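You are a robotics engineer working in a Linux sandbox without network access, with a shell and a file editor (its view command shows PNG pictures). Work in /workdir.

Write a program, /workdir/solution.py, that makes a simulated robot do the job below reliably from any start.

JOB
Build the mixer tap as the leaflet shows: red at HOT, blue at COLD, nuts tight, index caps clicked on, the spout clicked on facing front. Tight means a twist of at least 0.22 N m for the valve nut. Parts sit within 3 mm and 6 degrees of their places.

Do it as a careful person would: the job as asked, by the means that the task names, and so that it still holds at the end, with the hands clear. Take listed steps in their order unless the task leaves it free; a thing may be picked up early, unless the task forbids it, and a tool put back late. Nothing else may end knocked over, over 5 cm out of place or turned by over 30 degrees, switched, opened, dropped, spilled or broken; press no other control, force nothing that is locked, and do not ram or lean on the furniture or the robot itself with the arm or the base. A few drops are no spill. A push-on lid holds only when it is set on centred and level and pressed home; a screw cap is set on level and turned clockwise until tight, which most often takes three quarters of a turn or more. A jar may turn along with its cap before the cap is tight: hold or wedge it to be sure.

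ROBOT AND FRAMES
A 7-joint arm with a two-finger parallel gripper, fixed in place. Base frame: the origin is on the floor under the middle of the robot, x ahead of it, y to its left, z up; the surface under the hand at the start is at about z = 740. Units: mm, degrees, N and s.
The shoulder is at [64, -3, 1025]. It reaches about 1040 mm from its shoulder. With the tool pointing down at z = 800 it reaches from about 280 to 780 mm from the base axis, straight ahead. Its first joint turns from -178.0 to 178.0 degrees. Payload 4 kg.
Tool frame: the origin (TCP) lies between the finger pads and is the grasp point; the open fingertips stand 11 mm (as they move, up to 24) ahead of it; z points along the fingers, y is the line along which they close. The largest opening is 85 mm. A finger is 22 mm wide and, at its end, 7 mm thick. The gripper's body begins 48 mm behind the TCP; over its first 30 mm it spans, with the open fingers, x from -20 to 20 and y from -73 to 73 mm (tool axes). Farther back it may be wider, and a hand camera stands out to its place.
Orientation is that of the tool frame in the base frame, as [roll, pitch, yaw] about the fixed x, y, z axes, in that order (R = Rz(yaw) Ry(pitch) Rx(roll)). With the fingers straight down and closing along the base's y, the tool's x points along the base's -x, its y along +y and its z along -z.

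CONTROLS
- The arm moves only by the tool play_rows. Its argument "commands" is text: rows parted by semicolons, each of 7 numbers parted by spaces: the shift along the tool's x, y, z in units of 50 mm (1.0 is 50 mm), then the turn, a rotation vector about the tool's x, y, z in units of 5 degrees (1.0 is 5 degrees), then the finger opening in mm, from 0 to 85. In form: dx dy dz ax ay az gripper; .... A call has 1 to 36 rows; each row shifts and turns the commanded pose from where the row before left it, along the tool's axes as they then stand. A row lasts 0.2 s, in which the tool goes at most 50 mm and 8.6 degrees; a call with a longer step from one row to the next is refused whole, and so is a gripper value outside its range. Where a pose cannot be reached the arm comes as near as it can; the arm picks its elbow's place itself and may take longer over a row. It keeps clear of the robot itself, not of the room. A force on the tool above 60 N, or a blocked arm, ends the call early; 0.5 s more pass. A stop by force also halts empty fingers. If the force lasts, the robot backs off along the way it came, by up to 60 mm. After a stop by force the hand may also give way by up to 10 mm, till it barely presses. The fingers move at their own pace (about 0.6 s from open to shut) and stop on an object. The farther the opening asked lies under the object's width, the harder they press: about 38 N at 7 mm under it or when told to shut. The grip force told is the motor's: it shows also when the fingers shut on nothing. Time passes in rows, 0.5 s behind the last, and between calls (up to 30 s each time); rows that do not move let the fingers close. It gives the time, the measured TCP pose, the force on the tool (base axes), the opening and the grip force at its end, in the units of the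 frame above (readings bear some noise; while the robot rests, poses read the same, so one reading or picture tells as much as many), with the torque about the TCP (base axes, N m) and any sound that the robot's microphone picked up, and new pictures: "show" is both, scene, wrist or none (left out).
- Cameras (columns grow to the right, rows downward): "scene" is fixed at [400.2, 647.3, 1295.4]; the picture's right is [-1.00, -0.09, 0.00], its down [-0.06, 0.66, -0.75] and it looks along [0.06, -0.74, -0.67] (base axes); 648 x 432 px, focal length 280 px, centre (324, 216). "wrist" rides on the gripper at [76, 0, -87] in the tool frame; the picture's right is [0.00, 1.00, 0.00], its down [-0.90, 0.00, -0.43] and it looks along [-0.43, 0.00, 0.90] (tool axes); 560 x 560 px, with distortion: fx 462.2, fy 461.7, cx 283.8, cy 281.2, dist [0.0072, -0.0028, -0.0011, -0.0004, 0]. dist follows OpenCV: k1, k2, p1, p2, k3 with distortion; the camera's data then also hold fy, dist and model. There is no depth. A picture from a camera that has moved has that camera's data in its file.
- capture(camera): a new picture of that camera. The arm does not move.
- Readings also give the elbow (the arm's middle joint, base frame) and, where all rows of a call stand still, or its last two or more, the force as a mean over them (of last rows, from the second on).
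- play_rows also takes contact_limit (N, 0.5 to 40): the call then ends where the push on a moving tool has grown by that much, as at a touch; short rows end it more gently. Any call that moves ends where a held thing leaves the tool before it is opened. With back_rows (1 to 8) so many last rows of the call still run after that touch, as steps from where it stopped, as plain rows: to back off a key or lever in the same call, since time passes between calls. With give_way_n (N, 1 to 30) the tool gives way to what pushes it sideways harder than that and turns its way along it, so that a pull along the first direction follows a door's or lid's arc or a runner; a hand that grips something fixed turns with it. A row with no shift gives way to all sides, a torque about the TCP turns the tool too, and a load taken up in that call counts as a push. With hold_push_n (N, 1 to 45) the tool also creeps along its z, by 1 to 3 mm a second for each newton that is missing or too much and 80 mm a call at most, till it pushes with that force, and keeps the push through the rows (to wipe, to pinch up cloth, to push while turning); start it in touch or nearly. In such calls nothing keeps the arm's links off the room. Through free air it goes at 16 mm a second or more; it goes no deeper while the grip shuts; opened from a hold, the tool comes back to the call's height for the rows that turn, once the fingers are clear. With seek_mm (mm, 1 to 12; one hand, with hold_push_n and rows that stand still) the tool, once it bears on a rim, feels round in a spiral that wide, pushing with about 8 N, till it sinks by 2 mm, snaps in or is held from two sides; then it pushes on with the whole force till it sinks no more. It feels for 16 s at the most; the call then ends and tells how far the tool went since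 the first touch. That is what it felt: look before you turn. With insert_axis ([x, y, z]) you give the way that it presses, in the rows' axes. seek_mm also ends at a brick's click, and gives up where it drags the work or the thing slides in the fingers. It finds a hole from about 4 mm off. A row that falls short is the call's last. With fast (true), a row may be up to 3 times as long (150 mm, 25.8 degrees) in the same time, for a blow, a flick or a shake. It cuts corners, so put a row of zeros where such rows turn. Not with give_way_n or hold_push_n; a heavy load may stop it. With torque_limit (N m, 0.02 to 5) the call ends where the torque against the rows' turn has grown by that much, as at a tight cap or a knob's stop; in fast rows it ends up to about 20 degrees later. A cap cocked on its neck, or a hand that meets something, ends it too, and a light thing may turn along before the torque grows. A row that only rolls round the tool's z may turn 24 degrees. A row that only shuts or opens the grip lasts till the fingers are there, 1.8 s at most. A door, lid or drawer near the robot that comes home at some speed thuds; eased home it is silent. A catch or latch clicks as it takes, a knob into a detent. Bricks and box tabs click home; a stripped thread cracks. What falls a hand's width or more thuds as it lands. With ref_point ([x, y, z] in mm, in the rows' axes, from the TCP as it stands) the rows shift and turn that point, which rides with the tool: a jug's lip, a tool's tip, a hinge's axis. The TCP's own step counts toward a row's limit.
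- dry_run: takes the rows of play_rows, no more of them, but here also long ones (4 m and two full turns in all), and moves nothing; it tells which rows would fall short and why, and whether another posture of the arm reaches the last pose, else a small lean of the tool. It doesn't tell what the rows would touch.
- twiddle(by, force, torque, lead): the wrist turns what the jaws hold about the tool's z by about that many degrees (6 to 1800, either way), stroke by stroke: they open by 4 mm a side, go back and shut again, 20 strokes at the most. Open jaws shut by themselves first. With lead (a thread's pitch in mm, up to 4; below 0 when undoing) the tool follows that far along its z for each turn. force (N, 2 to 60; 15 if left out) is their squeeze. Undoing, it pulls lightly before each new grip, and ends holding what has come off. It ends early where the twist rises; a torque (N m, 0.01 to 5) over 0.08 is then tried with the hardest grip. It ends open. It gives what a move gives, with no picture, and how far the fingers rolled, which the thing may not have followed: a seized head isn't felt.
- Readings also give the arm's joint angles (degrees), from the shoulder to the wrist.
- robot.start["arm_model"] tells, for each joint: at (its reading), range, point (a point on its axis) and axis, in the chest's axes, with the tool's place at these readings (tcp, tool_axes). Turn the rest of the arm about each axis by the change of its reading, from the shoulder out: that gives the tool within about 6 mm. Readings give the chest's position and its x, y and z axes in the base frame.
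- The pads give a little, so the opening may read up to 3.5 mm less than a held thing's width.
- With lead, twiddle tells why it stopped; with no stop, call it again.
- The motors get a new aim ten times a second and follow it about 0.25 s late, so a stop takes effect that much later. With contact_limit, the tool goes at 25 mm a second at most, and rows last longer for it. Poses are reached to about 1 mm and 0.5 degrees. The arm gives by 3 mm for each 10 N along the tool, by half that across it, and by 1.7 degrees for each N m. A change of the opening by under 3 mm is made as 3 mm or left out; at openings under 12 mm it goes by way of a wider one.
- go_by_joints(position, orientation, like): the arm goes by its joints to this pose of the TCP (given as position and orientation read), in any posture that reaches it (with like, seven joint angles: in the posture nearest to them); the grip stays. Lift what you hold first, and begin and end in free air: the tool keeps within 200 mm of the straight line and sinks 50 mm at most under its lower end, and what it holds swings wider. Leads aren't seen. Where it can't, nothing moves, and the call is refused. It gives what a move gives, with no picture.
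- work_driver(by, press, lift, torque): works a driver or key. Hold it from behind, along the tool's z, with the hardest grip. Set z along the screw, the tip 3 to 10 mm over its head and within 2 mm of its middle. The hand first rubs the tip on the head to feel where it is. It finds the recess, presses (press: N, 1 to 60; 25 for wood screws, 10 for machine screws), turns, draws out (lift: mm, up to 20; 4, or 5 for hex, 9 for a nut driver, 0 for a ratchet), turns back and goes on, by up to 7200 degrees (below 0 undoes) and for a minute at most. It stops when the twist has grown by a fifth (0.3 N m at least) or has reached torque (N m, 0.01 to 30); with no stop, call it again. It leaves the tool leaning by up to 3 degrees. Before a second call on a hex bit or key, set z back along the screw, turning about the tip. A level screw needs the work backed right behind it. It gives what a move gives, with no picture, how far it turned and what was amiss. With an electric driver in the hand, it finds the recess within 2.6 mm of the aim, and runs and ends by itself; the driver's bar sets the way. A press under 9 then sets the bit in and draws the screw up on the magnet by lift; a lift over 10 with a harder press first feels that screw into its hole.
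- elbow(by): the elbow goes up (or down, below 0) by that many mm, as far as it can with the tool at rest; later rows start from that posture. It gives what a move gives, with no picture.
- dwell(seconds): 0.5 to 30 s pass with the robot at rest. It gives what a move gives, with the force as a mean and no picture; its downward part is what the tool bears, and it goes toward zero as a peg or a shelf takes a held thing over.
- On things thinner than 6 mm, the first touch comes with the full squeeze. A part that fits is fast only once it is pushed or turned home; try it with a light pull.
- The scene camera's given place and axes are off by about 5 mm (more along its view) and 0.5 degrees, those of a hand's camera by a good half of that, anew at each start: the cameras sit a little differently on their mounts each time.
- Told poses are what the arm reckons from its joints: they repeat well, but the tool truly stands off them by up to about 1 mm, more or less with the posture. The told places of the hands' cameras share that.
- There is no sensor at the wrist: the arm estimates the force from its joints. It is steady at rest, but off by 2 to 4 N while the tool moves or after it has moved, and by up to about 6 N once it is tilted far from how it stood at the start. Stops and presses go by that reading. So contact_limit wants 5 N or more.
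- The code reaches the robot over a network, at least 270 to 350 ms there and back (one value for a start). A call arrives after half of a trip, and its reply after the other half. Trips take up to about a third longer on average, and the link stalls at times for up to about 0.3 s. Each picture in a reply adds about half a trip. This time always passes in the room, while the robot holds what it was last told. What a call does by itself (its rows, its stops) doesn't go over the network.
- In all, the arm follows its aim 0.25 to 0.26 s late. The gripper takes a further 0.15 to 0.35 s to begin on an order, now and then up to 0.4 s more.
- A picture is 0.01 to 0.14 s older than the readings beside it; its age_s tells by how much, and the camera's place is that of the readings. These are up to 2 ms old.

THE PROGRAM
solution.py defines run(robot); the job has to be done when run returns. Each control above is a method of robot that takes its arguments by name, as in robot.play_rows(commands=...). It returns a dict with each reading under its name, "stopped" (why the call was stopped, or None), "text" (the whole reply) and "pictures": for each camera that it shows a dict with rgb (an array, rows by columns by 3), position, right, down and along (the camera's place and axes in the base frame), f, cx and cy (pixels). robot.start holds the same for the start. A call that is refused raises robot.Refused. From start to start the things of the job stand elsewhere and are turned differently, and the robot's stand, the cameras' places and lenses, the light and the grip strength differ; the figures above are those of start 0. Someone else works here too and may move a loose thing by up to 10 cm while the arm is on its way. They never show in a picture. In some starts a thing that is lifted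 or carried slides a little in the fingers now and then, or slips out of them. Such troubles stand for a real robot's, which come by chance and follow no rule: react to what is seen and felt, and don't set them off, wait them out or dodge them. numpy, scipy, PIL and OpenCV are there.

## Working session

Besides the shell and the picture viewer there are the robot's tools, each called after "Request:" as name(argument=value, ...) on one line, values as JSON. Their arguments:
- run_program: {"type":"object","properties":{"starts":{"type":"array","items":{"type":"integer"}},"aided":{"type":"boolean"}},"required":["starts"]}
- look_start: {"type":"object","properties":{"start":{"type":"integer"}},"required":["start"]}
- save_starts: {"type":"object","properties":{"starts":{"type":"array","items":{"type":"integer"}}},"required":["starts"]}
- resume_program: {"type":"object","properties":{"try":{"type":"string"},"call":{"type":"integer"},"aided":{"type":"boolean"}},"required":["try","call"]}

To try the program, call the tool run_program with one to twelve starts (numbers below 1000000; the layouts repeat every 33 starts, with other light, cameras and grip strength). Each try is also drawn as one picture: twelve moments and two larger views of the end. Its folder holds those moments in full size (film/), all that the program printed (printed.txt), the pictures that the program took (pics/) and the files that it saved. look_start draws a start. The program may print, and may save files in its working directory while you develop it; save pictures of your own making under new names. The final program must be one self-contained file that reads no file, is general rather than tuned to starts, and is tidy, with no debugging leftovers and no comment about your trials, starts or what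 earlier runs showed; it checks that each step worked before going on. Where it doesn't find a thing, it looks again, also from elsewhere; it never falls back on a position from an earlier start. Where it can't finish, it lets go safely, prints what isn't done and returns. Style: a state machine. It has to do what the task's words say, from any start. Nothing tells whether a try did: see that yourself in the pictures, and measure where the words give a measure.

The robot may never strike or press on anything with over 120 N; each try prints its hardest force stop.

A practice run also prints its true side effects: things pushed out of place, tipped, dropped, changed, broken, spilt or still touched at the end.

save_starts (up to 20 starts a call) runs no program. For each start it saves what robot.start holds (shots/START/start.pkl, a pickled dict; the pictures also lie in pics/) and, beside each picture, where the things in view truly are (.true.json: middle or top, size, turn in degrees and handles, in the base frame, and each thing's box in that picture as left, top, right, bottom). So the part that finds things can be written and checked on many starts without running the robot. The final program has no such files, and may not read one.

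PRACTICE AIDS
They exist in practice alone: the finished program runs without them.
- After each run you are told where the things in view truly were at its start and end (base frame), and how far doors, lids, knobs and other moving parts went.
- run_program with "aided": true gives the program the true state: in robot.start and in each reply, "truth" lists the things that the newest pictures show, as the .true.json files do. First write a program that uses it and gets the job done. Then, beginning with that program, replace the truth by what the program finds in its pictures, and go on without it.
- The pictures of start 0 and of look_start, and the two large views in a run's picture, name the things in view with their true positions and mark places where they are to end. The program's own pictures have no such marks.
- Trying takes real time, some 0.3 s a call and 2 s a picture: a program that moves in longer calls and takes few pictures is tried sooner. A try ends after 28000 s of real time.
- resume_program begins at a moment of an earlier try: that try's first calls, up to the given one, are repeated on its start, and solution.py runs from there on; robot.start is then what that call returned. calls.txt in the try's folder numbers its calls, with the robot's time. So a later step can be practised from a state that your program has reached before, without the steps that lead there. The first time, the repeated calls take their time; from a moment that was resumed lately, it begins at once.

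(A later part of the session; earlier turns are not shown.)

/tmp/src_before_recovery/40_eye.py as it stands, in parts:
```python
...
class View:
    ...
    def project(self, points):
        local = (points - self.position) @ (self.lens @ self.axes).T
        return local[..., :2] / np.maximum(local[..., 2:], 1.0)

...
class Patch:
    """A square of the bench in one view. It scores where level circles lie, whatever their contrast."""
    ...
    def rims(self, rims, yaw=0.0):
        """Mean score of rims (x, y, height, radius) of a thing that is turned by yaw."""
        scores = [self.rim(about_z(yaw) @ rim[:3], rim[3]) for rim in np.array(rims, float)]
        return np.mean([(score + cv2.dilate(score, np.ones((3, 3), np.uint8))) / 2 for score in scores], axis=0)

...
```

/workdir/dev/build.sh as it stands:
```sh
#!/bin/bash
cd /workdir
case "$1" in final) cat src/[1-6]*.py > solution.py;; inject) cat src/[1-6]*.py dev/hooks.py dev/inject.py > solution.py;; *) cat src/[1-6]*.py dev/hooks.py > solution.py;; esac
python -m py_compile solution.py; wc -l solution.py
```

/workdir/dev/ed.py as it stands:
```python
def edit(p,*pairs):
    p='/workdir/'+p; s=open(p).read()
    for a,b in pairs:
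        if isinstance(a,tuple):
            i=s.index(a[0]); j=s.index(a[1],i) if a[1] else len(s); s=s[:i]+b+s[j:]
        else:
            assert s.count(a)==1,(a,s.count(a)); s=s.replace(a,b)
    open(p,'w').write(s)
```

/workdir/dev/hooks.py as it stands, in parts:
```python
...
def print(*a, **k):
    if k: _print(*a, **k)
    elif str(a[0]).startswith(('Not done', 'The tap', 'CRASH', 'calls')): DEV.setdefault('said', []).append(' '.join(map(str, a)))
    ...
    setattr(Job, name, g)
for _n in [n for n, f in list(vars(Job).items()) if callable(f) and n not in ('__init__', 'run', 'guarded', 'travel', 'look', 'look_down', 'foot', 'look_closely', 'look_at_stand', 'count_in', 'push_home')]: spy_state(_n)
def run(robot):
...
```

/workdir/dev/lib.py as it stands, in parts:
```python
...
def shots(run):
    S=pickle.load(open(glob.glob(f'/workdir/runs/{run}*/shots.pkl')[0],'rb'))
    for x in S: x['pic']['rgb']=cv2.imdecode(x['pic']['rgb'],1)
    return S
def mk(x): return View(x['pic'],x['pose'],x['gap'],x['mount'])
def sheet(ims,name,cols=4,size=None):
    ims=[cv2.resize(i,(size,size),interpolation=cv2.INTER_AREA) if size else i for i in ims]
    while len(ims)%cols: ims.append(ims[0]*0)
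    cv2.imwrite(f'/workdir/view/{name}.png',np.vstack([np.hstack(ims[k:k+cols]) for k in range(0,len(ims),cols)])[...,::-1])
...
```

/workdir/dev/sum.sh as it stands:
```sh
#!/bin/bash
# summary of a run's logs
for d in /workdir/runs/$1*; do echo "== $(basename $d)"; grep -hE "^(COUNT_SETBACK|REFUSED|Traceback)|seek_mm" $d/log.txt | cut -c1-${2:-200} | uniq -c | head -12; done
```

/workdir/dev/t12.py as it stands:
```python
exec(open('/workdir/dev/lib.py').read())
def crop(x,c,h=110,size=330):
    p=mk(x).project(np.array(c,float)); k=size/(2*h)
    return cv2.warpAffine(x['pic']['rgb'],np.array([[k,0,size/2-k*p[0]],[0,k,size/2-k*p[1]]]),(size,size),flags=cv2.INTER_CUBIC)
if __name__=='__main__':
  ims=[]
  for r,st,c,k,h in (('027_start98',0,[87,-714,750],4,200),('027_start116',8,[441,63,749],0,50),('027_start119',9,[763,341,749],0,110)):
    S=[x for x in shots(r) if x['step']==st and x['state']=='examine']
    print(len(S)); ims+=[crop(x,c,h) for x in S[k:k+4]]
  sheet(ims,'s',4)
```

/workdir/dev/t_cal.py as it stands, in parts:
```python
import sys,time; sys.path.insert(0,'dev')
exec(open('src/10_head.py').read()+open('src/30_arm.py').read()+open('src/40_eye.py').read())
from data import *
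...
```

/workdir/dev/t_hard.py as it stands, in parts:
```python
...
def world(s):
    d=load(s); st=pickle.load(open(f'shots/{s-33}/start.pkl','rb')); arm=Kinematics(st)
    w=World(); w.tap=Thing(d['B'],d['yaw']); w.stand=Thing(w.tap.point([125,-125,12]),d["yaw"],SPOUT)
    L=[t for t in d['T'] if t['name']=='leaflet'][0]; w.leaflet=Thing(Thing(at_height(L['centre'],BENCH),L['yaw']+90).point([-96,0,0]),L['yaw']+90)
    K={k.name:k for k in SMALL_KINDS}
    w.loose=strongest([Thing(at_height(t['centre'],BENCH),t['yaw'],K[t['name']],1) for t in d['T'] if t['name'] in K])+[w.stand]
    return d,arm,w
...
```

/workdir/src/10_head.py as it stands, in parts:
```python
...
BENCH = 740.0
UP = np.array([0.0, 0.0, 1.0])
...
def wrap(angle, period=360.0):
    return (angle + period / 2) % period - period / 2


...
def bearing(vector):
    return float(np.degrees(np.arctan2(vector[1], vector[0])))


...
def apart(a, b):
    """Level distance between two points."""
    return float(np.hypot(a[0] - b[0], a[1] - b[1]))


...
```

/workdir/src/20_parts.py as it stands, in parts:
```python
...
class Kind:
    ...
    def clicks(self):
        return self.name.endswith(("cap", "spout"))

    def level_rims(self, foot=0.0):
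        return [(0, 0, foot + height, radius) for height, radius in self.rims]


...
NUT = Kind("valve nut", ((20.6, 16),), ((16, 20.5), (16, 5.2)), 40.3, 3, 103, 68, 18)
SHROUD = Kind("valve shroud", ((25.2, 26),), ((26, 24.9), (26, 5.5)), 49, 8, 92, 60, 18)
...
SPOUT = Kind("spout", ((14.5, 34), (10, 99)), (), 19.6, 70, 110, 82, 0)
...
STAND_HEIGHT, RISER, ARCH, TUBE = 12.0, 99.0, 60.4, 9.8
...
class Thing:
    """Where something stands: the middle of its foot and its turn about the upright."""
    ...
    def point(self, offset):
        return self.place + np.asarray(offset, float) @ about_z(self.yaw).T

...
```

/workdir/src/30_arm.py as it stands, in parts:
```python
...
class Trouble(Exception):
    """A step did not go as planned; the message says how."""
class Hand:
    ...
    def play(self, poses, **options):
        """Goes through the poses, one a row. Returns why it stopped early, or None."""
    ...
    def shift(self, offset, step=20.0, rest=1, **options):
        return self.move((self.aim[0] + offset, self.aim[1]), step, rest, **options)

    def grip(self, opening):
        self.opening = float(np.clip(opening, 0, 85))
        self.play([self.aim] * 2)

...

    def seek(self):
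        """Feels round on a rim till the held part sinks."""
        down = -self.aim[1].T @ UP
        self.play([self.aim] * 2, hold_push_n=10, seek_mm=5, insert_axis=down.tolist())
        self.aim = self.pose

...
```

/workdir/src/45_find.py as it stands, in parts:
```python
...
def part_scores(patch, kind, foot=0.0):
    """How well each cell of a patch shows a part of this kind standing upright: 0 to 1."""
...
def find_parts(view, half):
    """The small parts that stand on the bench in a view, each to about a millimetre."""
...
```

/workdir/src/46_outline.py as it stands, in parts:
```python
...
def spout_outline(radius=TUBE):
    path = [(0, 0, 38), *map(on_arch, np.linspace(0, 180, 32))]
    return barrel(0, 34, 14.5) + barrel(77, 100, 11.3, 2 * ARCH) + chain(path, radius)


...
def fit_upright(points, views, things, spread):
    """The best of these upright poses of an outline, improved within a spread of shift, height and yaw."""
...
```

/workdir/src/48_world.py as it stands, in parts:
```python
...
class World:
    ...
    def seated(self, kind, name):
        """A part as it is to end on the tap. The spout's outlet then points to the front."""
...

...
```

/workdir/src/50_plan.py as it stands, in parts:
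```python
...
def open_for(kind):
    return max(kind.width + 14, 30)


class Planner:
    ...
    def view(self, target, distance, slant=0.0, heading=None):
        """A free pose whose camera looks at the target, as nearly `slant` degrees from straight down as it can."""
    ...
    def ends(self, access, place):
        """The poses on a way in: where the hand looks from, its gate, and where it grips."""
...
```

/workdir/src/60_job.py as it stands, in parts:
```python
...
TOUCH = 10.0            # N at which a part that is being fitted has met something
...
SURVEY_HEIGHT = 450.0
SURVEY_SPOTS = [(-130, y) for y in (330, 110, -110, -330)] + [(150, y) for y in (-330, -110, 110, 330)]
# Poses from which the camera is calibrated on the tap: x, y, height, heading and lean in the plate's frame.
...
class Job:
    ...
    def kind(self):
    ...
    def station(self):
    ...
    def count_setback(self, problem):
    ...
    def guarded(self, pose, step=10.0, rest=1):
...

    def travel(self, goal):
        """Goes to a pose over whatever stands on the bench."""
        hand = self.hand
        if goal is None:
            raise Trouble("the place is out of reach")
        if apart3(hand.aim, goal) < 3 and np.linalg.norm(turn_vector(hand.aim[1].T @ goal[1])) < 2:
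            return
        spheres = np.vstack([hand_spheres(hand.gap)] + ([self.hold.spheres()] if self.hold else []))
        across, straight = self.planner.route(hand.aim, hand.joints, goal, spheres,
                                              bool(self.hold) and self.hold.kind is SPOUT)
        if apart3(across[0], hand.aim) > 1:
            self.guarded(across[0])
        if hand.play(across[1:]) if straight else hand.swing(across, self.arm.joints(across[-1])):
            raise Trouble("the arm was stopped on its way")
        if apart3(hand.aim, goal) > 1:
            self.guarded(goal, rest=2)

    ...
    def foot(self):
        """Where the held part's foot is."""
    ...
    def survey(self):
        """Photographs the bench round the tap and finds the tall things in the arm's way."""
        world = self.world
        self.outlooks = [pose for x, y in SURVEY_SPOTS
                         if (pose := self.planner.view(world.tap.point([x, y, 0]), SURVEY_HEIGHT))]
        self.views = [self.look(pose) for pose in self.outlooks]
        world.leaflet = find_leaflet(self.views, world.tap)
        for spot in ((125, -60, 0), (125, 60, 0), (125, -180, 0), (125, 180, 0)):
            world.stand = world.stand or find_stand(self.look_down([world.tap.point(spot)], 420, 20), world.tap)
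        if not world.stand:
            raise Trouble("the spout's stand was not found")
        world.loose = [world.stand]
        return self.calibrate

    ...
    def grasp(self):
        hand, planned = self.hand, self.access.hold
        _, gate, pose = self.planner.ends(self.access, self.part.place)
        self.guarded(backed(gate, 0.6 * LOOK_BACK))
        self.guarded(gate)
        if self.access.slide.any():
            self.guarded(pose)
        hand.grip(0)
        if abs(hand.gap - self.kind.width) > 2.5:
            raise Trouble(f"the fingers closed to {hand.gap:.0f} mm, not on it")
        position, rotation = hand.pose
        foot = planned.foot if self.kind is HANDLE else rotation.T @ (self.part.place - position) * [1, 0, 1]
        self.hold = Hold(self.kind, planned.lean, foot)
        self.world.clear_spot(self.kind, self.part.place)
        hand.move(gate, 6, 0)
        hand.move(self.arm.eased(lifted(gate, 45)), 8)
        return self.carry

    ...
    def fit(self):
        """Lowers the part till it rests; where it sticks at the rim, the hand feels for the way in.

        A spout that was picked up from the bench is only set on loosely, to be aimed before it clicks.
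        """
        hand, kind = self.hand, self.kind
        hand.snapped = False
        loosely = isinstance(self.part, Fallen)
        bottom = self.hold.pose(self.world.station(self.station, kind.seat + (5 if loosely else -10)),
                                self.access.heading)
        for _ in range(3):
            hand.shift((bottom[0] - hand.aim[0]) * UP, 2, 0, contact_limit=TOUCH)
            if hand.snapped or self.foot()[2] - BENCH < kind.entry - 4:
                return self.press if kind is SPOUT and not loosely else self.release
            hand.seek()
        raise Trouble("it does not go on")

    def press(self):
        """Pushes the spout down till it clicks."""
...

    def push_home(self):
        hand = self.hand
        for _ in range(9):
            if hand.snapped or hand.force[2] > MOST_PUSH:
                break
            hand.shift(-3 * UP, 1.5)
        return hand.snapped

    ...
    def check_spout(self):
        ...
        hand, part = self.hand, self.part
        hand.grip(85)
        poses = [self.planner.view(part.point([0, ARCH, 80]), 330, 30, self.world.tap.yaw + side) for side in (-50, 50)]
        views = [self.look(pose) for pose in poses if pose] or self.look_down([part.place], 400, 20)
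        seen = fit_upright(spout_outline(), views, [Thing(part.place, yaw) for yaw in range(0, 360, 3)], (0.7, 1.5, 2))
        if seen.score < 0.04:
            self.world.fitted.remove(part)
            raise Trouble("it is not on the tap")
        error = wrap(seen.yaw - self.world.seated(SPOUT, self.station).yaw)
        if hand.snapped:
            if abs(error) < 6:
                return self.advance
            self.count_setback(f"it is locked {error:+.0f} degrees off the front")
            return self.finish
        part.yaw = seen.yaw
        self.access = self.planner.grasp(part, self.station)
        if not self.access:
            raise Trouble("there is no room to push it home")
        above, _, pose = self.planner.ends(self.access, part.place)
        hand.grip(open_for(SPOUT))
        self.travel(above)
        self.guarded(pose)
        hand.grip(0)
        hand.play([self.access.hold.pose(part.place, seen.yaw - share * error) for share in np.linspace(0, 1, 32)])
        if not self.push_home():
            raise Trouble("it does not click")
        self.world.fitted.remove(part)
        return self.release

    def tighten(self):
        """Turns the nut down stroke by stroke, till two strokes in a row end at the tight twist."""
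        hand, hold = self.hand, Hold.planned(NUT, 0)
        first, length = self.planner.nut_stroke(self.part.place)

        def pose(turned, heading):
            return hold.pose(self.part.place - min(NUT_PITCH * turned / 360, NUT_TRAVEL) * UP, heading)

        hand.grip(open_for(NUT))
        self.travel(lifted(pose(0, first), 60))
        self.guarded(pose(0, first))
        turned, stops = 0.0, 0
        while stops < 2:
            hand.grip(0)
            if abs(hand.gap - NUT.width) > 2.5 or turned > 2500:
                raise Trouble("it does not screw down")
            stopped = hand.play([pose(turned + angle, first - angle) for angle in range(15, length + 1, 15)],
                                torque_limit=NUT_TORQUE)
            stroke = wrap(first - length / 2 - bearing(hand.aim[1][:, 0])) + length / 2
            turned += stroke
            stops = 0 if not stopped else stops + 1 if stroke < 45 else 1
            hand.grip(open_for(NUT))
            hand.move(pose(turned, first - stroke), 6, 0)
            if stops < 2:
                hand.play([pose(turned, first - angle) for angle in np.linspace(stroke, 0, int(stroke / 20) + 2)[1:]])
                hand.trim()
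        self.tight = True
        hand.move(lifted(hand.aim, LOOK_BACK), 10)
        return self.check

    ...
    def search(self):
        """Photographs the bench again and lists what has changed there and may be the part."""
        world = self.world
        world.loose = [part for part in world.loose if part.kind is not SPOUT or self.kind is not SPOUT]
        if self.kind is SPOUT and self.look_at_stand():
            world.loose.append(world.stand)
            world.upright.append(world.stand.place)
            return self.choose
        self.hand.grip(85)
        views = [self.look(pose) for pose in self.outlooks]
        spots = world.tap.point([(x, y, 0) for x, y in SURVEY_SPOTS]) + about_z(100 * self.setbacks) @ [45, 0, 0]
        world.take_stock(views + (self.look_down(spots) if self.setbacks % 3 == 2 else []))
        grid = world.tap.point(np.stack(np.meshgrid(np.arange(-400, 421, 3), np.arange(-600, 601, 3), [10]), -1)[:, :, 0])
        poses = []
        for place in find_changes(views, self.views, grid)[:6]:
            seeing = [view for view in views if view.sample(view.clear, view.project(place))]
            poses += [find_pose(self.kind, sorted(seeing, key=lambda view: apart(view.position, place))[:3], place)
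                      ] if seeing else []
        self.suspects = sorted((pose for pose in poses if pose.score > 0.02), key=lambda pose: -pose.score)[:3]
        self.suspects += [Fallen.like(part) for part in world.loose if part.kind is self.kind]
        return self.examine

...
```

```bash
cd /workdir; dev/sum.sh 028 130 | grep -v "^==" | sed -E 's/^ +1 //' | cut -c1-120 | head -60; grep -n -A26 "^APPROACH spout" runs/028_start103/log.txt | cut -c1-220
```

```text
COUNT_SETBACK valve shroud hot it slipped out of the fingers
COUNT_SETBACK valve shroud hot it lies at a tilt of 87 degrees
REFUSED go_by_joints it found no way there; nothing moved
COUNT_SETBACK valve shroud hot it lies at a tilt of 180 degrees
COUNT_SETBACK valve shroud hot it lies at a tilt of 93 degrees
COUNT_SETBACK valve shroud cold it slipped out of the fingers
COUNT_SETBACK valve nut hot the fingers closed to 0 mm, not on it
      2 COUNT_SETBACK valve shroud cold it is nowhere to be seen
COUNT_SETBACK blue valve cold it slipped out of the fingers
COUNT_SETBACK blue valve cold it lies at a tilt of 89 degrees
COUNT_SETBACK red index cap hot it slipped out of the fingers
COUNT_SETBACK red index cap hot it lies at a tilt of 86 degrees
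COUNT_SETBACK cross handle cold the fingers closed to 0 mm, not on it
REFUSED go_by_joints it found no way there; nothing moved
COUNT_SETBACK red index cap hot it slipped out of the fingers
COUNT_SETBACK red index cap hot it lies at a tilt of 180 degrees
      2 REFUSED go_by_joints it found no way there; nothing moved
COUNT_SETBACK red index cap hot it lies at a tilt of 85 degrees
   #484 play t1294 {'hold_push_n': 10, 'seek_mm': 5, 'insert_axis': [-0.6427876096865393, 0.0, 0.766044443118978]} aim [
454:APPROACH spout collar middle part [471.0, -153.4, 740.0] yaw 0 lean 0 head -20
455-   #358 play t864  aim [599.6, 69.9, 907.7] at [599.6, 69.8, 907.5] [180.0, 0.1, 53.0] F [1.4, 2.0, -2.9] T [-0.22, 0.22, -0.11] g 57.6 q3 -1 
456-   #359 go_b t867  aim [471.0, -153.4, 870.0] at [470.9, -153.6, 870.0] [-180.0, -0.2, -20.4] F [2.6, 4.5, -1.7] T [-0.51, 0.26, 0.16] g 57.6 q3 1 
457-   #360 play t869 {'contact_limit': 14.0} aim [471.0, -153.4, 870.0] at [471.0, -153.8, 840.3] [-180.0, -0.1, -20.3] F [0.7, 1.5, -0.2] T [-0.17, -0.06, 0.13] g 57.6 q3 1 
458-   #361 capture 31
459-GRASP spout collar middle part [471.5, -154.4, 740.0] yaw 0 lean 0 head -21
460-   #362 play t872 {'contact_limit': 14.0} aim [471.0, -153.4, 839.8] at [471.2, -153.9, 809.7] [180.0, -0.1, -20.7] F [0.9, 2.3, 0.8] T [-0.39, 0.15, 0.04] g 57.6 q3 1 
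461-   #363 play t875 {'contact_limit': 14.0} aim [471.5, -154.4, 809.8] at [471.6, -154.1, 765.1] [180.0, 0.0, -20.7] F [-1.5, 1.7, -1.2] T [-0.2, -0.26, -0.03] g 57.6 q3 1 
462-   #364 play t877  aim [471.5, -154.4, 764.8] at [471.4, -154.1, 764.9] [180.0, 0.0, -20.7] F [-1.2, 1.6, -1.4] T [-0.2, -0.24, -0.03] g 43.9 q3 1 
463-   #365 play t878  aim [471.5, -154.4, 764.8] at [471.4, -154.1, 764.9] [180.0, 0.0, -20.7] F [-1.2, 1.5, -1.4] T [-0.19, -0.23, -0.04] g 43.9 q3 1 
464-   #366 play t880  aim [471.5, -154.4, 764.8] at [471.2, -154.3, 811.1] [180.0, -0.1, -20.7] F [0.7, 2.1, -1.4] T [-0.34, 0.04, -0.03] g 43.9 q3 1 
465-CARRY spout collar middle
466-   #367 play t886 {'contact_limit': 14.0} aim [471.5, -154.4, 809.8] at [471.5, -154.3, 916.2] [180.0, -0.1, -20.6] F [2.5, 3.1, -3.7] T [-0.42, 0.21, -0.01] g 43.9 q3 2 
467-   #368 go_b t889  aim [599.5, 69.7, 915.0] at [599.8, 70.0, 915.7] [180.0, 0.2, 53.0] F [0.3, 2.1, -1.9] T [-0.23, -0.01, 0.12] g 43.9 q3 -2 
468-   #369 play t891 {'contact_limit': 14.0} aim [599.5, 69.7, 915.0] at [599.3, 69.8, 889.9] [180.0, 0.2, 53.0] F [-1.2, 1.1, -3.1] T [-0.11, -0.06, 0.12] g 43.9 q3 -2 
469-FIT spout collar middle
470-   #370 play t899 {'contact_limit': 10.0} aim [599.5, 69.7, 890.2] at [599.9, 69.8, 832.9] [180.0, 0.1, 53.0] F [0.2, 3.5, -1.3] T [-0.53, 0.15, 0.31] g 43.9 q3 -1 stopped in row 33: TOUCH
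471-RELEASE spout collar middle
472-   #371 play t900  aim [599.5, 69.7, 832.9] at [599.9, 69.8, 832.9] [180.0, 0.1, 53.0] F [0.3, 3.6, -1.5] T [-0.53, 0.15, 0.3] g 43.9 q3 -1 
473-   #372 play t901  aim [599.5, 69.7, 832.9] at [599.9, 69.8, 832.9] [180.0, 0.1, 53.0] F [0.4, 3.6, -1.5] T [-0.55, 0.15, 0.31] g 58.3 q3 -1 
474-   #373 play t904  aim [599.5, 69.7, 832.9] at [599.4, 69.5, 908.1] [180.0, 0.1, 53.0] F [2.7, 2.0, -1.5] T [-0.06, 0.31, -0.04] g 58.3 q3 -1 
475-CHECK spout collar middle
476-   #374 play t906  aim [599.5, 69.7, 907.9] at [599.3, 69.5, 907.9] [180.0, 0.1, 53.0] F [2.7, 2.0, -1.5] T [-0.04, 0.31, -0.03] g 28.3 q3 -1 
477-   #375 play t909 {'contact_limit': 10.0} aim [599.5, 69.7, 907.9] at [599.2, 69.4, 857.2] [180.0, 0.2, 53.0] F [1.0, 3.4, -2.1] T [-0.4, -0.06, 0.16] g 28.3 q3 -1 
478-   #376 play t912 {'contact_limit': 10.0} aim [599.6, 69.9, 857.3] at [599.9, 69.2, 845.7] [180.0, 0.2, 53.0] F [-1.1, 1.1, 2.0] T [-0.13, -0.03, 0.04] g 28.3 q3 -1 stopped in row 10: TOUCH
479-   #377 play t914  aim [599.6, 69.9, 845.7] at [599.4, 69.7, 907.0] [180.0, 0.1, 53.0] F [1.4, 1.3, -1.6] T [-0.16, 0.25, 0.0] g 28.3 q3 -2 
480-ADVANCE spout collar middle
--
482:APPROACH spout middle part [725.0, -53.9, 752.0] yaw 0 lean 40 head 0
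483-   #378 play t917  aim [599.6, 69.9, 907.5] at [599.4, 69.7, 906.9] [180.0, 0.1, 53.0] F [1.4, 1.3, -1.5] T [-0.15, 0.27, 0.02] g 84.8 q3 -2 
484-   #379 go_b t921  aim [584.9, 5.1, 1029.1] at [584.5, 4.9, 1029.3] [179.9, -46.3, 0.5] F [0.6, 3.2, -1.5] T [-0.24, -0.06, -0.33] g 84.8 q3 1 
485-   #380 capture 32
486-   #381 play t923  aim [584.9, 5.1, 1029.1] at [584.6, 4.7, 1029.3] [179.9, -46.3, 0.5] F [-1.0, 2.2, -1.0] T [-0.15, -0.15, -0.3] g 33.1 q3 1 
487-   #382 go_b t927  aim [676.8, -54.0, 879.5] at [676.8, -53.1, 879.6] [-179.8, -40.0, 0.0] F [-1.1, 4.0, -1.6] T [-0.5, -0.19, -0.4] g 33.1 q3 -1 
488-   #383 capture 33
489-GRASP spout middle part [724.2, -55.6, 752.0] yaw -0 lean 40 head -0
490-   #384 play t929 {'contact_limit': 14.0} aim [676.8, -54.0, 879.5] at [695.5, -55.4, 856.5] [-179.8, -40.0, 0.0] F [-0.4, 1.9, -1.8] T [-0.17, -0.14, -0.23] g 33.1 q3 1 
491-   #385 play t932 {'contact_limit': 14.0} aim [695.3, -55.5, 856.5] at [723.8, -55.0, 822.1] [-179.8, -40.0, 0.0] F [-0.4, 3.0, -0.8] T [-0.3, -0.15, -0.44] g 33.1 q3 4 
492-   #386 play t934  aim [724.2, -55.6, 822.0] at [723.8, -55.1, 822.5] [-179.8, -40.1, 0.0] F [0.0, 1.9, -1.1] T [-0.2, -0.19, -0.44] g 19.6 q3 4 
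493-   #387 play t935  aim [724.2, -55.6, 822.0] at [723.7, -55.0, 822.5] [-179.9, -40.1, 0.1] F [-0.9, 2.4, -0.8] T [-0.16, -0.23, -0.31] g 19.6 q3 4 
494-   #388 play t937  aim [724.2, -55.6, 822.0] at [723.9, -55.6, 867.4] [179.9, -40.0, 0.2] F [0.2, 2.2, -2.5] T [-0.39, 0.11, -0.22] g 19.6 q3 -7 
495-CARRY spout middle
496-   #389 play t941 {'contact_limit': 14.0} aim [724.2, -55.6, 867.0] at [724.5, -56.0, 945.3] [179.9, -40.0, 0.2] F [0.3, 2.9, -2.1] T [-0.34, -0.01, -0.48] g 19.6 q3 -27 
497-   #390 play t949  aim [724.2, -55.6, 945.0] at [603.4, 66.9, 945.5] [-180.0, -40.0, 87.3] F [1.4, 2.0, -3.8] T [-0.13, 0.01, -0.04] g 19.6 q3 -89 
498-   #391 play t950  aim [602.9, 66.2, 945.0] at [600.1, 70.0, 945.8] [179.8, -39.9, 89.9] F [1.3, 1.3, -5.4] T [0.18, -0.11, 0.22] g 19.6 q3 -89 
499-   #392 play t952 {'contact_limit': 14.0} aim [599.6, 69.6, 945.0] at [600.3, 70.4, 936.2] [179.8, -39.9, 89.9] F [1.1, 0.0, -4.8] T [0.21, -0.1, 0.21] g 19.6 q3 -89 
500-FIT spout middle
501-   #393 play t958 {'contact_limit': 10.0} aim [599.6, 69.6, 935.8] at [599.8, 69.3, 897.8] [179.9, -39.9, 89.9] F [0.8, 1.2, -1.9] T [0.05, 0.14, 0.26] g 19.6 q3 -86 stopped in row 24: TOUCH
502-PRESS spout middle
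503-   #394 play t959  aim [599.6, 69.6, 897.8] at [599.8, 69.2, 897.5] [179.8, -40.0, 89.8] F [0.1, 0.9, 3.2] T [0.07, 0.22, 0.25] g 19.6 q3 -86 
504-   #395 play t960  aim [599.6, 69.6, 894.8] at [599.8, 69.1, 897.4] [179.8, -40.1, 89.9] F [-0.7, 0.5, 6.5] T [0.08, 0.24, 0.24] g 19.6 q3 -86 
505-   #396 play t962  aim [599.6, 69.6, 891.8] at [599.7, 69.2, 897.1] [179.7, -40.1, 89.9] F [-1.7, 0.1, 11.5] T [0.03, 0.3, 0.26] g 19.6 q3 -86 
506-   #397 play t963  aim [599.6, 69.6, 888.8] at [599.8, 67.9, 895.8] [179.9, -40.3, 89.8] F [-2.1, -0.1, 16.1] T [-0.12, 0.41, 0.19] g 19.6 q3 -86 heard: snap
507-RELEASE spout middle
508-   #398 play t965  aim [599.6, 69.6, 885.8] at [599.8, 67.9, 895.8] [179.9, -40.1, 89.8] F [1.6, 0.6, -0.6] T [-0.11, 0.19, 0.18] g 19.6 q3 -86 
```

```bash
cd /workdir; export OMP_NUM_THREADS=1 OPENBLAS_NUM_THREADS=1; cat > dev/t20.py <<'E'
exec(open('/workdir/dev/lib.py').read())
import os
for n in range(99,111):
    S=shots(f'028_start{n}'); V=[x for x in S if x['state']=='check_spout']; tap=Thing(*S[-1]['tap'])
    place=tap.point([0,0,82])
    seen=fit_upright(spout_outline(),[mk(x) for x in V],[Thing(place,yaw) for yaw in range(0,360,3)],(0.7,1.5,2))
    print(n,len(V),'tap yaw %.2f'%tap.yaw,'err %.2f'%wrap(seen.yaw-tap.yaw-90),(seen.place-place).round(1),'%.2f'%seen.score, 'outlet', wrap(bearing(seen.point([0,2*ARCH,0])-place)-tap.yaw-180).__round__(2))
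E
python dev/t20.py; grep -h -A12 "^FIT spout mid" runs/028_start109/log.txt | cut -c1-200; grep -h -A14 "^FIT spout mid" runs/027_start117/log.txt | cut -c1-200 | grep -v TRUE | tail -14;  grep -h -A30 "^CHECK_SPOUT" runs/027_start117/log.txt | cut -c1-180 | head -32
```

```text
99 2 tap yaw 0.01 err 1.06 [0.6 0.4 0.7] 0.12 outlet 0.89
100 2 tap yaw 0.01 err -1.41 [ 0.7  0.  -2.4] 0.16 outlet -1.44
101 2 tap yaw 0.03 err -0.58 [ 0.3 -0.1 -0.7] 0.12 outlet -0.55
102 2 tap yaw 0.07 err -0.20 [ 0.4  0.2 -0.5] 0.14 outlet -0.29
103 2 tap yaw -0.06 err -2.61 [0.4 0.2 0.7] 0.14 outlet -2.7
104 2 tap yaw -0.00 err -0.50 [ 0.5  0.7 -1.9] 0.12 outlet -0.86
105 2 tap yaw -90.05 err -0.49 [-0.1 -0.2  0.2] 0.14 outlet -0.46
106 2 tap yaw -0.00 err -0.52 [ 0.4  0.  -0.5] 0.16 outlet -0.54
107 2 tap yaw -0.08 err -0.48 [ 0.2  0.1 -0.3] 0.14 outlet -0.52
108 2 tap yaw 0.03 err -0.86 [0.4 0.1 0.3] 0.14 outlet -0.89
109 2 tap yaw 0.03 err -1.12 [-0.7 -1.7  0.5] 0.07 outlet -0.34
110 2 tap yaw -0.06 err -0.90 [ 0.5  0.1 -0.8] 0.14 outlet -0.96
FIT spout middle
   #384 play t974 {'contact_limit': 10.0} aim [550.2, 19.5, 936.0] at [550.1, 20.2, 893.2] [-179.8, -39.9, 90.0] F [-2.6, 1.6, 1.1] T [-0.12, -0.36, -0.26] g 19.6 q3 -91 stopped in row 27: TOUCH
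PRESS spout middle
   #385 play t976  aim [550.2, 19.5, 893.3] at [550.1, 20.1, 893.1] [-179.9, -39.9, 90.0] F [-3.4, 1.6, 6.7] T [-0.16, -0.32, -0.25] g 19.6 q3 -91 
   #386 play t978  aim [550.2, 19.5, 890.3] at [550.1, 20.1, 893.0] [-179.9, -40.0, 90.1] F [-4.0, 1.2, 10.2] T [-0.16, -0.28, -0.25] g 19.6 q3 -91 
   #387 play t979  aim [550.2, 19.5, 887.3] at [550.1, 20.0, 893.0] [-179.9, -40.0, 90.1] F [-5.0, 0.8, 15.7] T [-0.16, -0.22, -0.25] g 19.6 q3 -91 
   #388 play t980  aim [550.2, 19.5, 884.3] at [549.7, 19.7, 892.1] [-179.9, -40.1, 90.1] F [-6.5, -0.1, 19.9] T [-0.22, -0.03, -0.19] g 19.6 q3 -91 heard: snap
RELEASE spout middle
   #389 play t982  aim [550.2, 19.5, 881.3] at [549.7, 19.7, 892.1] [-179.9, -40.1, 90.1] F [-2.1, 2.0, 0.5] T [-0.17, -0.49, -0.34] g 19.6 q3 -91 
   #390 play t984  aim [550.2, 19.5, 892.1] at [549.7, 19.7, 892.1] [-179.9, -40.1, 90.1] F [-1.6, 1.6, 0.8] T [-0.19, -0.23, -0.16] g 33.6 q3 -91 
   #391 play t987  aim [550.2, 19.5, 892.1] at [550.1, -28.7, 949.6] [-179.9, -40.1, 90.2] F [-1.4, 1.6, -1.2] T [-0.07, -0.17, -0.34] g 33.6 q3 -95 
CHECK_SPOUT spout middle
   #392 play t989  aim [550.2, -28.7, 949.6] at [550.2, -28.7, 949.6] [-179.9, -40.1, 90.2] F [-1.5, 1.5, -1.1] T [-0.08, -0.18, -0.35] g 84.9 q3 -95 
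FIT spout middle
   #492 play t1161  aim [599.5, -18.6, 964.0] at [598.6, -19.6, 962.5] [179.5, 60.1, 89.6] F [-0.1, 0.4, -1.9] T [0.1, 0.22, -0.06] g 20.0 q3 13 
   #493 capture 71
   #494 play t1166 {'contact_limit': 10.0} aim [599.5, -18.6, 964.0] at [599.8, -19.1, 927.0] [179.2, 60.3, 89.4] F [-2.0, 2.1, 6.7] T [0.14, 0.18, 0.06] g 20.0 q3 13 
RELEASE spout middle
   #495 play t1168  aim [599.5, -18.6, 924.9] at [599.8, -19.1, 926.8] [179.2, 60.3, 89.4] F [-0.5, 2.3, 4.1] T [0.13, 0.08, 0.04] g 20.0 q3 13 
   #496 play t1171  aim [599.5, -18.6, 927.0] at [599.7, -19.0, 926.6] [179.3, 60.3, 89.5] F [-1.9, 0.2, 0.6] T [0.01, 0.18, 0.15] g 33.6 q3 13 
   #497 play t1173  aim [599.5, -18.6, 927.0] at [598.9, 45.2, 962.8] [179.6, 59.9, 89.7] F [-0.5, -0.3, 0.1] T [-0.14, -0.06, -0.09] g 33.6 q3 12 
CHECK_SPOUT spout middle
   #498 play t1176  aim [599.6, 46.3, 964.5] at [598.9, 45.1, 962.8] [179.6, 59.9, 89.7] F [-0.4, -0.4, 0.0] T [-0.14, -0.04, -0.12] g 85.2 q3 12 
   #499 go_b t1186  aim [451.5, 73.1, 1075.9] at [451.9, 72.8, 1075.6] [179.9, -55.4, -50.0] F [-1.0, -1.5, 1.9] T [0.24, 0.26, 0.27] g 85.2 q3 0 
   #500 capture 72
   #501 go_b t1194  aim [308.8, -20.3, 969.9] at [309.1, -20.4, 969.9] [-178.7, 24.5, -0.3] F [1.3, 1.7, 0.3] T [-0.27, 0.14, 0.37] g 85.2 q3 0 
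CHECK_SPOUT spout middle
   #498 play t1176  aim [599.6, 46.3, 964.5] at [598.9, 45.1, 962.8] [179.6, 59.9, 89.7] F [-0.4, -0.4, 0.0] T [-0.14, -0.04, -0.12] g 85.2 q3 12 
   #499 go_b t1186  aim [451.5, 73.1, 1075.9] at [451.9, 72.8, 1075.6] [179.9, -55.4, -50.0] F [-1.0, -1.5, 1.9] T [0.24, 0.26, 0.27] g 85.2 q3 0 
      TRUE swan neck spout [538.0, -23.0, 907.0] yaw -95.0 tilt 3 [817.0, 997.0]
   #500 capture 72
   #501 go_b t1194  aim [308.8, -20.3, 969.9] at [309.1, -20.4, 969.9] [-178.7, 24.5, -0.3] F [1.3, 1.7, 0.3] T [-0.27, 0.14, 0.37] g 85.2 q3 0 
   #502 go_b t1201  aim [451.1, -136.1, 1075.9] at [450.7, -136.2, 1076.3] [180.0, -55.2, 49.9] F [0.5, -0.6, 0.3] T [-0.04, 0.16, 0.38] g 85.2 q3 -0 
   #503 capture 73
   #504 play t1204  aim [451.1, -136.1, 1075.9] at [450.7, -136.0, 1076.3] [180.0, -55.2, 49.9] F [0.6, -0.6, 0.3] T [-0.06, 0.17, 0.38] g 33.2 q3 -0 
   #505 go_b t1207  aim [594.4, -89.0, 940.2] at [594.6, -88.8, 939.6] [-179.6, -50.0, 84.6] F [0.8, -0.3, 0.6] T [0.05, -0.07, 0.53] g 33.2 q3 -3 
   #506 play t1211 {'contact_limit': 14.0} aim [594.4, -89.0, 940.2] at [599.1, -31.3, 891.7] [-179.5, -50.0, 84.5] F [1.2, 0.3, 0.9] T [0.02, 0.12, 0.55] g 33.2 q3 -3 
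   #507 play t1213  aim [599.5, -31.8, 892.0] at [599.1, -31.6, 891.6] [-180.0, -50.0, 84.9] F [1.4, 0.2, -0.7] T [0.05, -0.05, 0.56] g 19.6 q3 -3 
   #508 play t1220  aim [599.5, -31.8, 892.0] at [599.6, -31.9, 892.1] [179.9, -50.0, 89.6] F [-0.2, 0.0, -0.5] T [0.16, -0.23, 0.39] g 19.6 q3 -4 
   #509 play t1222  aim [599.5, -31.8, 892.0] at [599.8, -32.0, 891.9] [179.8, -50.1, 89.6] F [-0.7, -0.1, 4.6] T [0.18, -0.16, 0.4] g 19.6 q3 -4 
   #510 play t1223  aim [599.5, -31.8, 889.0] at [599.8, -32.0, 891.8] [179.7, -50.1, 89.8] F [-1.5, -0.1, 10.0] T [0.0, 0.04, 0.44] g 19.6 q3 -4 
   #511 play t1225  aim [599.5, -31.8, 886.0] at [599.7, -31.9, 891.7] [179.4, -50.1, 90.0] F [-1.4, -0.8, 13.3] T [-0.03, 0.02, 0.34] g 19.6 q3 -4 
   #512 play t1226  aim [599.5, -31.8, 883.0] at [599.6, -32.6, 890.6] [179.7, -50.3, 89.7] F [-2.9, -1.8, 17.5] T [0.1, 0.19, 0.53] g 19.6 q3 -4 heard: snap
RELEASE spout middle
   #513 play t1228  aim [599.5, -31.8, 880.0] at [599.6, -32.5, 890.6] [179.9, -50.2, 89.5] F [1.4, -2.0, 0.4] T [0.14, 0.0, 0.4] g 19.6 q3 -4 
   #514 play t1230  aim [599.5, -31.8, 890.6] at [599.2, -31.1, 890.4] [179.9, -50.1, 90.0] F [1.8, 0.0, 0.1] T [0.02, 0.04, 0.56] g 33.6 q3 -4 
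   #515 play t1233  aim [599.5, -31.8, 890.6] at [599.1, -88.9, 939.1] [180.0, -50.1, 89.9] F [2.0, 0.4, 1.6] T [0.12, 0.16, 0.59] g 33.6 q3 -4 
CHECK_SPOUT spout middle
   #516 play t1235  aim [599.4, -89.2, 938.8] at [599.0, -88.9, 938.9] [180.0, -50.1, 89.9] F [2.0, 0.5, 1.8] T [0.09, 0.15, 0.59] g 85.2 q3 -4 
   #517 play t1243 {'contact_limit': 14.0} aim [599.4, -89.2, 938.8] at [599.2, -88.5, 1110.5] [173.8, -49.0, 94.4] F [1.9, -0.5, 0.1] T [0.11, -0.03, 0.59] g 85.2 q3 -5 
   #518 go_b t1250  aim [450.0, 35.7, 1025.5] at [450.2, 35.4, 1025.6] [172.1, 20.0, 4.0] F [0.6, 0.1, 0.6] T [-0.04, 0.18, 0.17] g 85.2 q3 -2 
   #519 go_b t1257  aim [451.5, 73.1, 1110.0] at [451.7, 72.8, 1109.8] [179.4, -55.3, -49.9] F [0.4, -0.2, 0.5] T [0.03, 0.19, 0.03] g 85.2 q3 -0 
   #520 play t1259 {'contact_limit': 14.0} aim [451.5, 73.1, 1110.0] at [451.5, 73.1, 1076.3] [-179.8, -55.2, -50.1] F [-0.1, -0.5, 1.2] T [-0.02, 0.22, 0.23] g 85.2 q3 -0 
      TRUE swan neck spout [541.0, -31.0, 908.0] yaw -89.0 tilt 0 [822.0, 995.0]
   #521 capture 74
   #522 go_b t1268  aim [308.7, -20.0, 970.2] at [308.8, -19.7, 970.4] [-178.7, 24.4, -0.7] F [1.0, 0.3, 0.1] T [-0.07, 0.1, -0.03] g 85.2 q3 -1 
   #523 go_b t1275  aim [451.1, -136.1, 1075.9] at [450.9, -136.1, 1075.8] [-180.0, -55.3, 50.0] F [1.2, -1.4, 0.1] T [0.29, 0.08, 0.51] g 85.2 q3 -1 
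   #524 capture 75
```

```bash
cd /workdir; grep -lE "nowhere" runs/028*/log.txt; grep -l seek_mm runs/028*/log.txt; for f in $(grep -l seek_mm runs/028*/log.txt); do grep -B12 -A8 seek_mm $f | cut -c1-330; done; for f in $(grep -lE "nowhere" runs/028*/log.txt); do grep -nE "^[A-Z]|suspects" $f | sed -n '/COUNT_SETBACK valve shroud cold/,/ADVANCE/p' | cut -c1-200; done
```

```text
runs/028_start104/log.txt
runs/028_start99/log.txt
   #474 play t1258 {'contact_limit': 14.0} aim [678.8, -54.4, 879.5] at [696.7, -54.7, 856.6] [179.9, -40.0, -0.3] F [-2.3, -0.4, 0.3] T [-0.14, -0.07, 0.24] g 33.6 q3 -1 
   #475 play t1261 {'contact_limit': 14.0} aim [696.6, -55.0, 856.5] at [725.1, -54.8, 821.5] [179.9, -40.0, -0.3] F [-1.6, 0.4, 0.7] T [-0.23, 0.08, 0.25] g 33.6 q3 1 
   #476 play t1263  aim [725.5, -55.0, 822.0] at [725.1, -54.7, 821.9] [179.8, -40.0, -0.2] F [-2.4, 0.8, 1.2] T [-0.13, 0.08, 0.27] g 19.6 q3 1 
   #477 play t1264  aim [725.5, -55.0, 822.0] at [725.0, -54.8, 821.9] [179.8, -40.0, -0.2] F [-1.8, 0.2, 0.8] T [-0.08, 0.07, 0.25] g 19.6 q3 1 
   #478 play t1266  aim [725.5, -55.0, 822.0] at [725.5, -55.3, 867.1] [-179.8, -40.0, 0.0] F [-1.7, 0.3, -2.4] T [-0.24, -0.05, 0.17] g 19.6 q3 -8 
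CARRY spout middle
   #479 play t1271 {'contact_limit': 14.0} aim [725.5, -55.0, 867.0] at [726.0, -55.0, 945.5] [-179.8, -40.0, 0.1] F [-2.7, 1.0, -2.4] T [-0.42, -0.2, 0.14] g 19.6 q3 -23 
   #480 play t1279  aim [725.5, -55.0, 945.0] at [604.2, 66.1, 945.0] [-179.9, -39.9, 87.9] F [-1.0, 0.5, -1.5] T [-0.12, -0.32, 0.05] g 19.6 q3 -86 
   #481 play t1280  aim [603.8, 66.0, 945.0] at [600.5, 69.1, 944.4] [-179.7, -40.0, 89.8] F [-1.6, -0.4, -0.7] T [-0.22, -0.36, 0.07] g 19.6 q3 -87 
   #482 play t1282 {'contact_limit': 14.0} aim [600.4, 69.4, 945.0] at [600.3, 69.6, 935.1] [-179.9, -40.0, 90.0] F [-1.0, 0.8, -2.2] T [-0.18, -0.23, -0.02] g 19.6 q3 -86 
FIT spout middle
   #483 play t1285 {'contact_limit': 10.0} aim [600.4, 69.4, 935.3] at [600.8, 69.1, 922.5] [-179.9, -40.0, 90.0] F [-2.2, 1.2, -0.6] T [-0.11, -0.35, -0.02] g 19.6 q3 -86 stopped in row 11: TOUCH
   #484 play t1294 {'hold_push_n': 10, 'seek_mm': 5, 'insert_axis': [-0.6427876096865393, 0.0, 0.766044443118978]} aim [600.4, 69.4, 922.6] at [600.4, 75.4, 895.4] [-178.5, -40.7, 90.3] F [-1.4, 1.2, 0.8] T [-0.24, -0.32, -0.05] g 19.6 q3 -83 the tool went since the first touch: [-0.4, 6.5, -27.1] | stopped in row 2: it sank and
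   #485 play t1296 {'contact_limit': 10.0} aim [600.4, 75.4, 895.4] at [600.4, 75.3, 895.4] [-178.6, -40.6, 90.4] F [-1.4, 1.4, 1.0] T [-0.21, -0.37, -0.06] g 19.6 q3 -83 stopped in row 5: TOUCH
PRESS spout middle
   #486 play t1298  aim [600.4, 75.4, 895.2] at [600.6, 75.3, 895.3] [-178.6, -40.7, 90.4] F [-1.9, 1.2, 5.6] T [-0.23, -0.35, -0.08] g 19.6 q3 -83 
   #487 play t1299  aim [600.4, 75.4, 892.2] at [600.7, 75.4, 895.2] [-178.7, -40.7, 90.5] F [-3.2, 0.6, 11.1] T [-0.29, -0.28, -0.02] g 19.6 q3 -83 
   #488 play t1300  aim [600.4, 75.4, 889.2] at [600.6, 75.3, 895.2] [-178.9, -40.8, 90.6] F [-2.5, 1.4, 13.9] T [-0.28, -0.3, -0.03] g 19.6 q3 -83 
   #489 play t1302  aim [600.4, 75.4, 886.2] at [599.5, 75.4, 894.2] [-179.3, -40.8, 90.9] F [-5.6, 0.7, 17.1] T [-0.25, -0.4, 0.05] g 19.6 q3 -83 heard: snap
RELEASE spout middle
   #490 play t1304  aim [600.4, 75.4, 883.2] at [599.5, 75.4, 894.2] [-179.3, -40.8, 90.8] F [-2.2, 1.0, -2.8] T [-0.03, -0.63, 0.04] g 19.6 q3 -83 
309:COUNT_SETBACK valve shroud cold it is nowhere to be seen
310:WITHDRAW valve shroud cold
312:SEARCH valve shroud cold
330:EXAMINE valve shroud cold
331:   suspects []
332:SETBACK valve shroud cold it is nowhere to be seen
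333:COUNT_SETBACK valve shroud cold it is nowhere to be seen
334:WITHDRAW valve shroud cold
336:SEARCH valve shroud cold
371:EXAMINE valve shroud cold
372:   suspects [([411.5, 5.3, 753.0], 0, 0.0)]
382:CHOOSE valve shroud cold
383:APPROACH valve shroud cold part [412.0, 6.1, 740.0] yaw -116 lean 0 head 1
387:GRASP valve shroud cold part [411.4, 5.6, 740.0] yaw 0 lean 0 head 1
393:CARRY valve shroud cold
397:FIT valve shroud cold
400:RELEASE valve shroud cold
404:CHECK valve shroud cold
409:ADVANCE valve shroud cold
```

```bash
cd /workdir; export OMP_NUM_THREADS=1 OPENBLAS_NUM_THREADS=1; grep -m2 "^   tap" runs/028_start104/log.txt | tail -1 | cut -c1-700; cat > dev/t21.py <<'E'
exec(open('/workdir/dev/t12.py').read().split('if __name__')[0])
S=shots('028_start104'); c=np.array([411,5,753.]); ims=[]
for x in S:
    if x['state'] not in('survey','search'): continue
    x['mount']=S[-1]['mount']; v=mk(x); p=v.project(c)
    if 0<p.min() and p.max()<560:
        P=Patch(v,c,40); sc=part_scores(P,SHROUD)[35:46,35:46].max()
        print(x['state'],p.round(),'%.2f'%sc,['%.2f'%P.rims([r])[37:44,37:44].max() for r in SHROUD.level_rims()],[(t.kind.name,round(t.score,2)) for t in find_parts(v,340) if apart(t.place,c)<40]); ims.append(crop(x,c,70,260))
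sheet(ims[:10],'s',5)
E
python dev/t21.py
```

```text
   tap [551.1, 69.8, 740.2] -0.0 [1.3, 2.3, -0.9, 0.2, -0.2, 0.0] [('blue index cap', [553.7, -143.4], 1.47), ('red index cap', [476.1, 356.2], 1.24), ('bearing ring', [667.1, 310.2], 1.13), ('red valve', [669.3, 129.3], 1.11), ('valve nut', [579.5, 303.9], 1.03), ('valve nut', [450.7, -122.4], 1.01), ('spout collar', [639.7, -185.4], 1.0), ('cross handle', [666.8, 214.3], 0.92), ('cross handle', [530.7, -269.3], 0.91), ('valve shroud', [392.5, 163.9], 0.85), ('blue valve', [721.0, -146.3], 0.84), ('spout', [679.4, -52.2], np.float32(0.21))]
survey [441. 370.] 0.19 ['0.32', '0.00'] []
survey [236. 299.] 0.22 ['0.36', '0.03'] []
survey [ 66. 452.] 0.00 ['0.00', '0.00'] []
search [442. 371.] 0.19 ['0.31', '0.00'] []
search [236. 297.] 0.20 ['0.31', '0.00'] []
search [ 65. 453.] 0.00 ['0.00', '0.00'] []
search [441. 370.] 0.16 ['0.27', '0.00'] []
search [238. 299.] 0.22 ['0.36', '0.04'] []
search [ 66. 451.] 0.00 ['0.00', '0.00'] []
search [439. 372.] 0.15 ['0.26', '0.00'] []
search [236. 298.] 0.19 ['0.30', '0.00'] []
search [ 65. 453.] 0.00 ['0.00', '0.00'] []
search [445. 326.] 0.47 ['0.51', '0.79'] [('valve shroud', 0.46)]
search [214. 254.] 0.39 ['0.50', '0.44'] []
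search [ 37. 444.] 0.00 ['0.00', '0.00'] []
search [241. 543.] 0.40 ['0.46', '0.68'] [('valve shroud', 0.42)]
```

View /workdir/view/s.png

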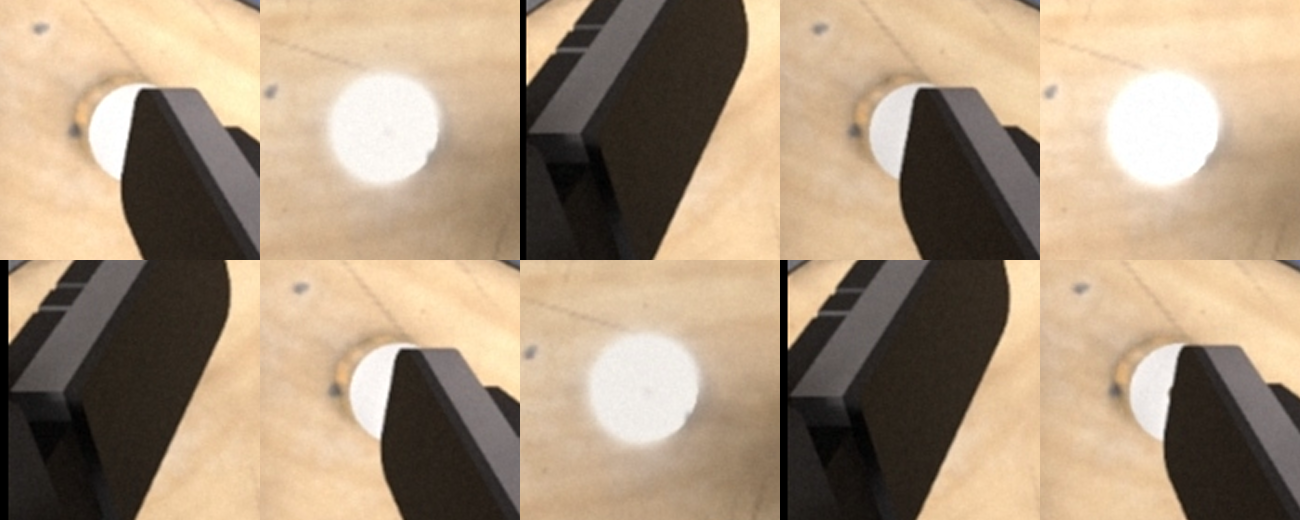

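```bash
cd /workdir; python - <<'E'
exec(open('/workdir/dev/ed.py').read())
edit('src/30_arm.py',
("    def seek(self):","    def seek(self, width):"),("seek_mm=5,","seek_mm=width,"))
edit('src/60_job.py',
("SURVEY_SPOTS = [(-130, y) for y in (330, 110, -110, -330)] + [(150, y) for y in (-330, -110, 110, 330)]",
"""# The spots that are photographed, in the plate's frame, and the slant of the view; glare spoils any one view.
SURVEY = ([(-130, y, 0) for y in (330, 110, -110, -330)] + [(150, y, 0) for y in (-330, -110, 110, 330)]
          + [(110, y, 24) for y in (240, 0, -240)] + [(-70, y, 18) for y in (-240, 0, 240)])"""),
("""        self.outlooks = [pose for x, y in SURVEY_SPOTS
                         if (pose := self.planner.view(world.tap.point([x, y, 0]), SURVEY_HEIGHT))]""",
"""        self.outlooks = [pose for x, y, slant in SURVEY
                         if (pose := self.planner.view(world.tap.point([x, y, 0]), SURVEY_HEIGHT, slant))]"""),
("for x, y in SURVEY_SPOTS])","for x, y, _ in SURVEY])"),
(('''        """Lowers the part till it rests;''',"    def push_home"),
'''        """Lowers the part till it rests; where it sticks at the rim, the hand feels for the way in.

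        The spout is only set on loosely, to be aimed before it clicks.
        """
        hand, kind = self.hand, self.kind
        hand.snapped = False
        lowest = self.world.station(self.station, kind.seat + (4 if kind is SPOUT else -10))
        bottom, _ = self.hold.pose(lowest, self.access.heading)
        for width in (5, 8, 12, None):
            hand.shift((bottom - hand.aim[0]) * UP, 2, 0, contact_limit=TOUCH)
            if hand.snapped or self.foot()[2] - BENCH < kind.entry - 4:
                return self.release
            if width:
                hand.seek(width)
        raise Trouble("it does not go on")

'''),
("""        \"\"\"Looks whether the spout is on and faces the front. If it is still loose, it is aimed and pushed home.\"\"\"""",
"""        \"\"\"Looks whether the spout is on the tap and which way it faces.\"\"\""""),
(("        error = wrap(seen.yaw","    def tighten"),
'''        part.yaw = seen.yaw
        if not hand.snapped:
            return self.aim_spout
        error = wrap(part.yaw - self.world.seated(SPOUT, self.station).yaw)
        if abs(error) < 6:
            return self.advance
        self.count_setback(f"it is locked {error:+.0f} degrees off the front")
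        return self.finish

    def aim_spout(self):
        """Turns the loose spout to the front and pushes it down till it clicks."""
        hand, part = self.hand, self.part
        access = self.planner.grasp(part, self.station)
        if not access:
            raise Trouble("there is no room to push it home")
        above, _, pose = self.planner.ends(access, part.place)
        hand.grip(open_for(SPOUT))
        self.travel(above)
        self.guarded(pose)
        self.close_on(SPOUT.width)
        error = wrap(part.yaw - self.world.seated(SPOUT, self.station).yaw)
        hand.play([access.hold.pose(part.place, part.yaw - share * error)
                   for share in np.linspace(0, 1, 4 + int(abs(error) / 3))])
        if not self.push_home():
            raise Trouble("it does not click")
        self.world.fitted.remove(part)
        return self.release

'''),
("""        hand.grip(0)
        if abs(hand.gap - self.kind.width) > 2.5:
            raise Trouble(f"the fingers closed to {hand.gap:.0f} mm, not on it")
""","""        self.close_on(self.kind.width)
"""),
("""        hand.grip(0)
        if abs(hand.gap - kind.girth) > 4:
            raise Trouble(f"the fingers closed to {hand.gap:.0f} mm, not on it")
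""","""        self.close_on(kind.girth, 4)
"""),
("""            hand.grip(0)
            if abs(hand.gap - NUT.width) > 2.5 or turned > 2500:
                raise Trouble("it does not screw down")
""","""            if turned > 2500:
                raise Trouble("it does not screw down")
            self.close_on(NUT.width)
"""),
("    def travel(self, goal):",'''    def close_on(self, width, tolerance=2.5):
        self.hand.grip(0)
        if abs(self.hand.gap - width) > tolerance:
            raise Trouble(f"the fingers closed to {self.hand.gap:.0f} mm, not on it")

    def travel(self, goal):'''))
edit('dev/hooks.py',("'push_home')]","'push_home', 'close_on')]"))
E
dev/build.sh; grep -n "isinstance(self.part" src/*.py
```

```text
1975 solution.py
```

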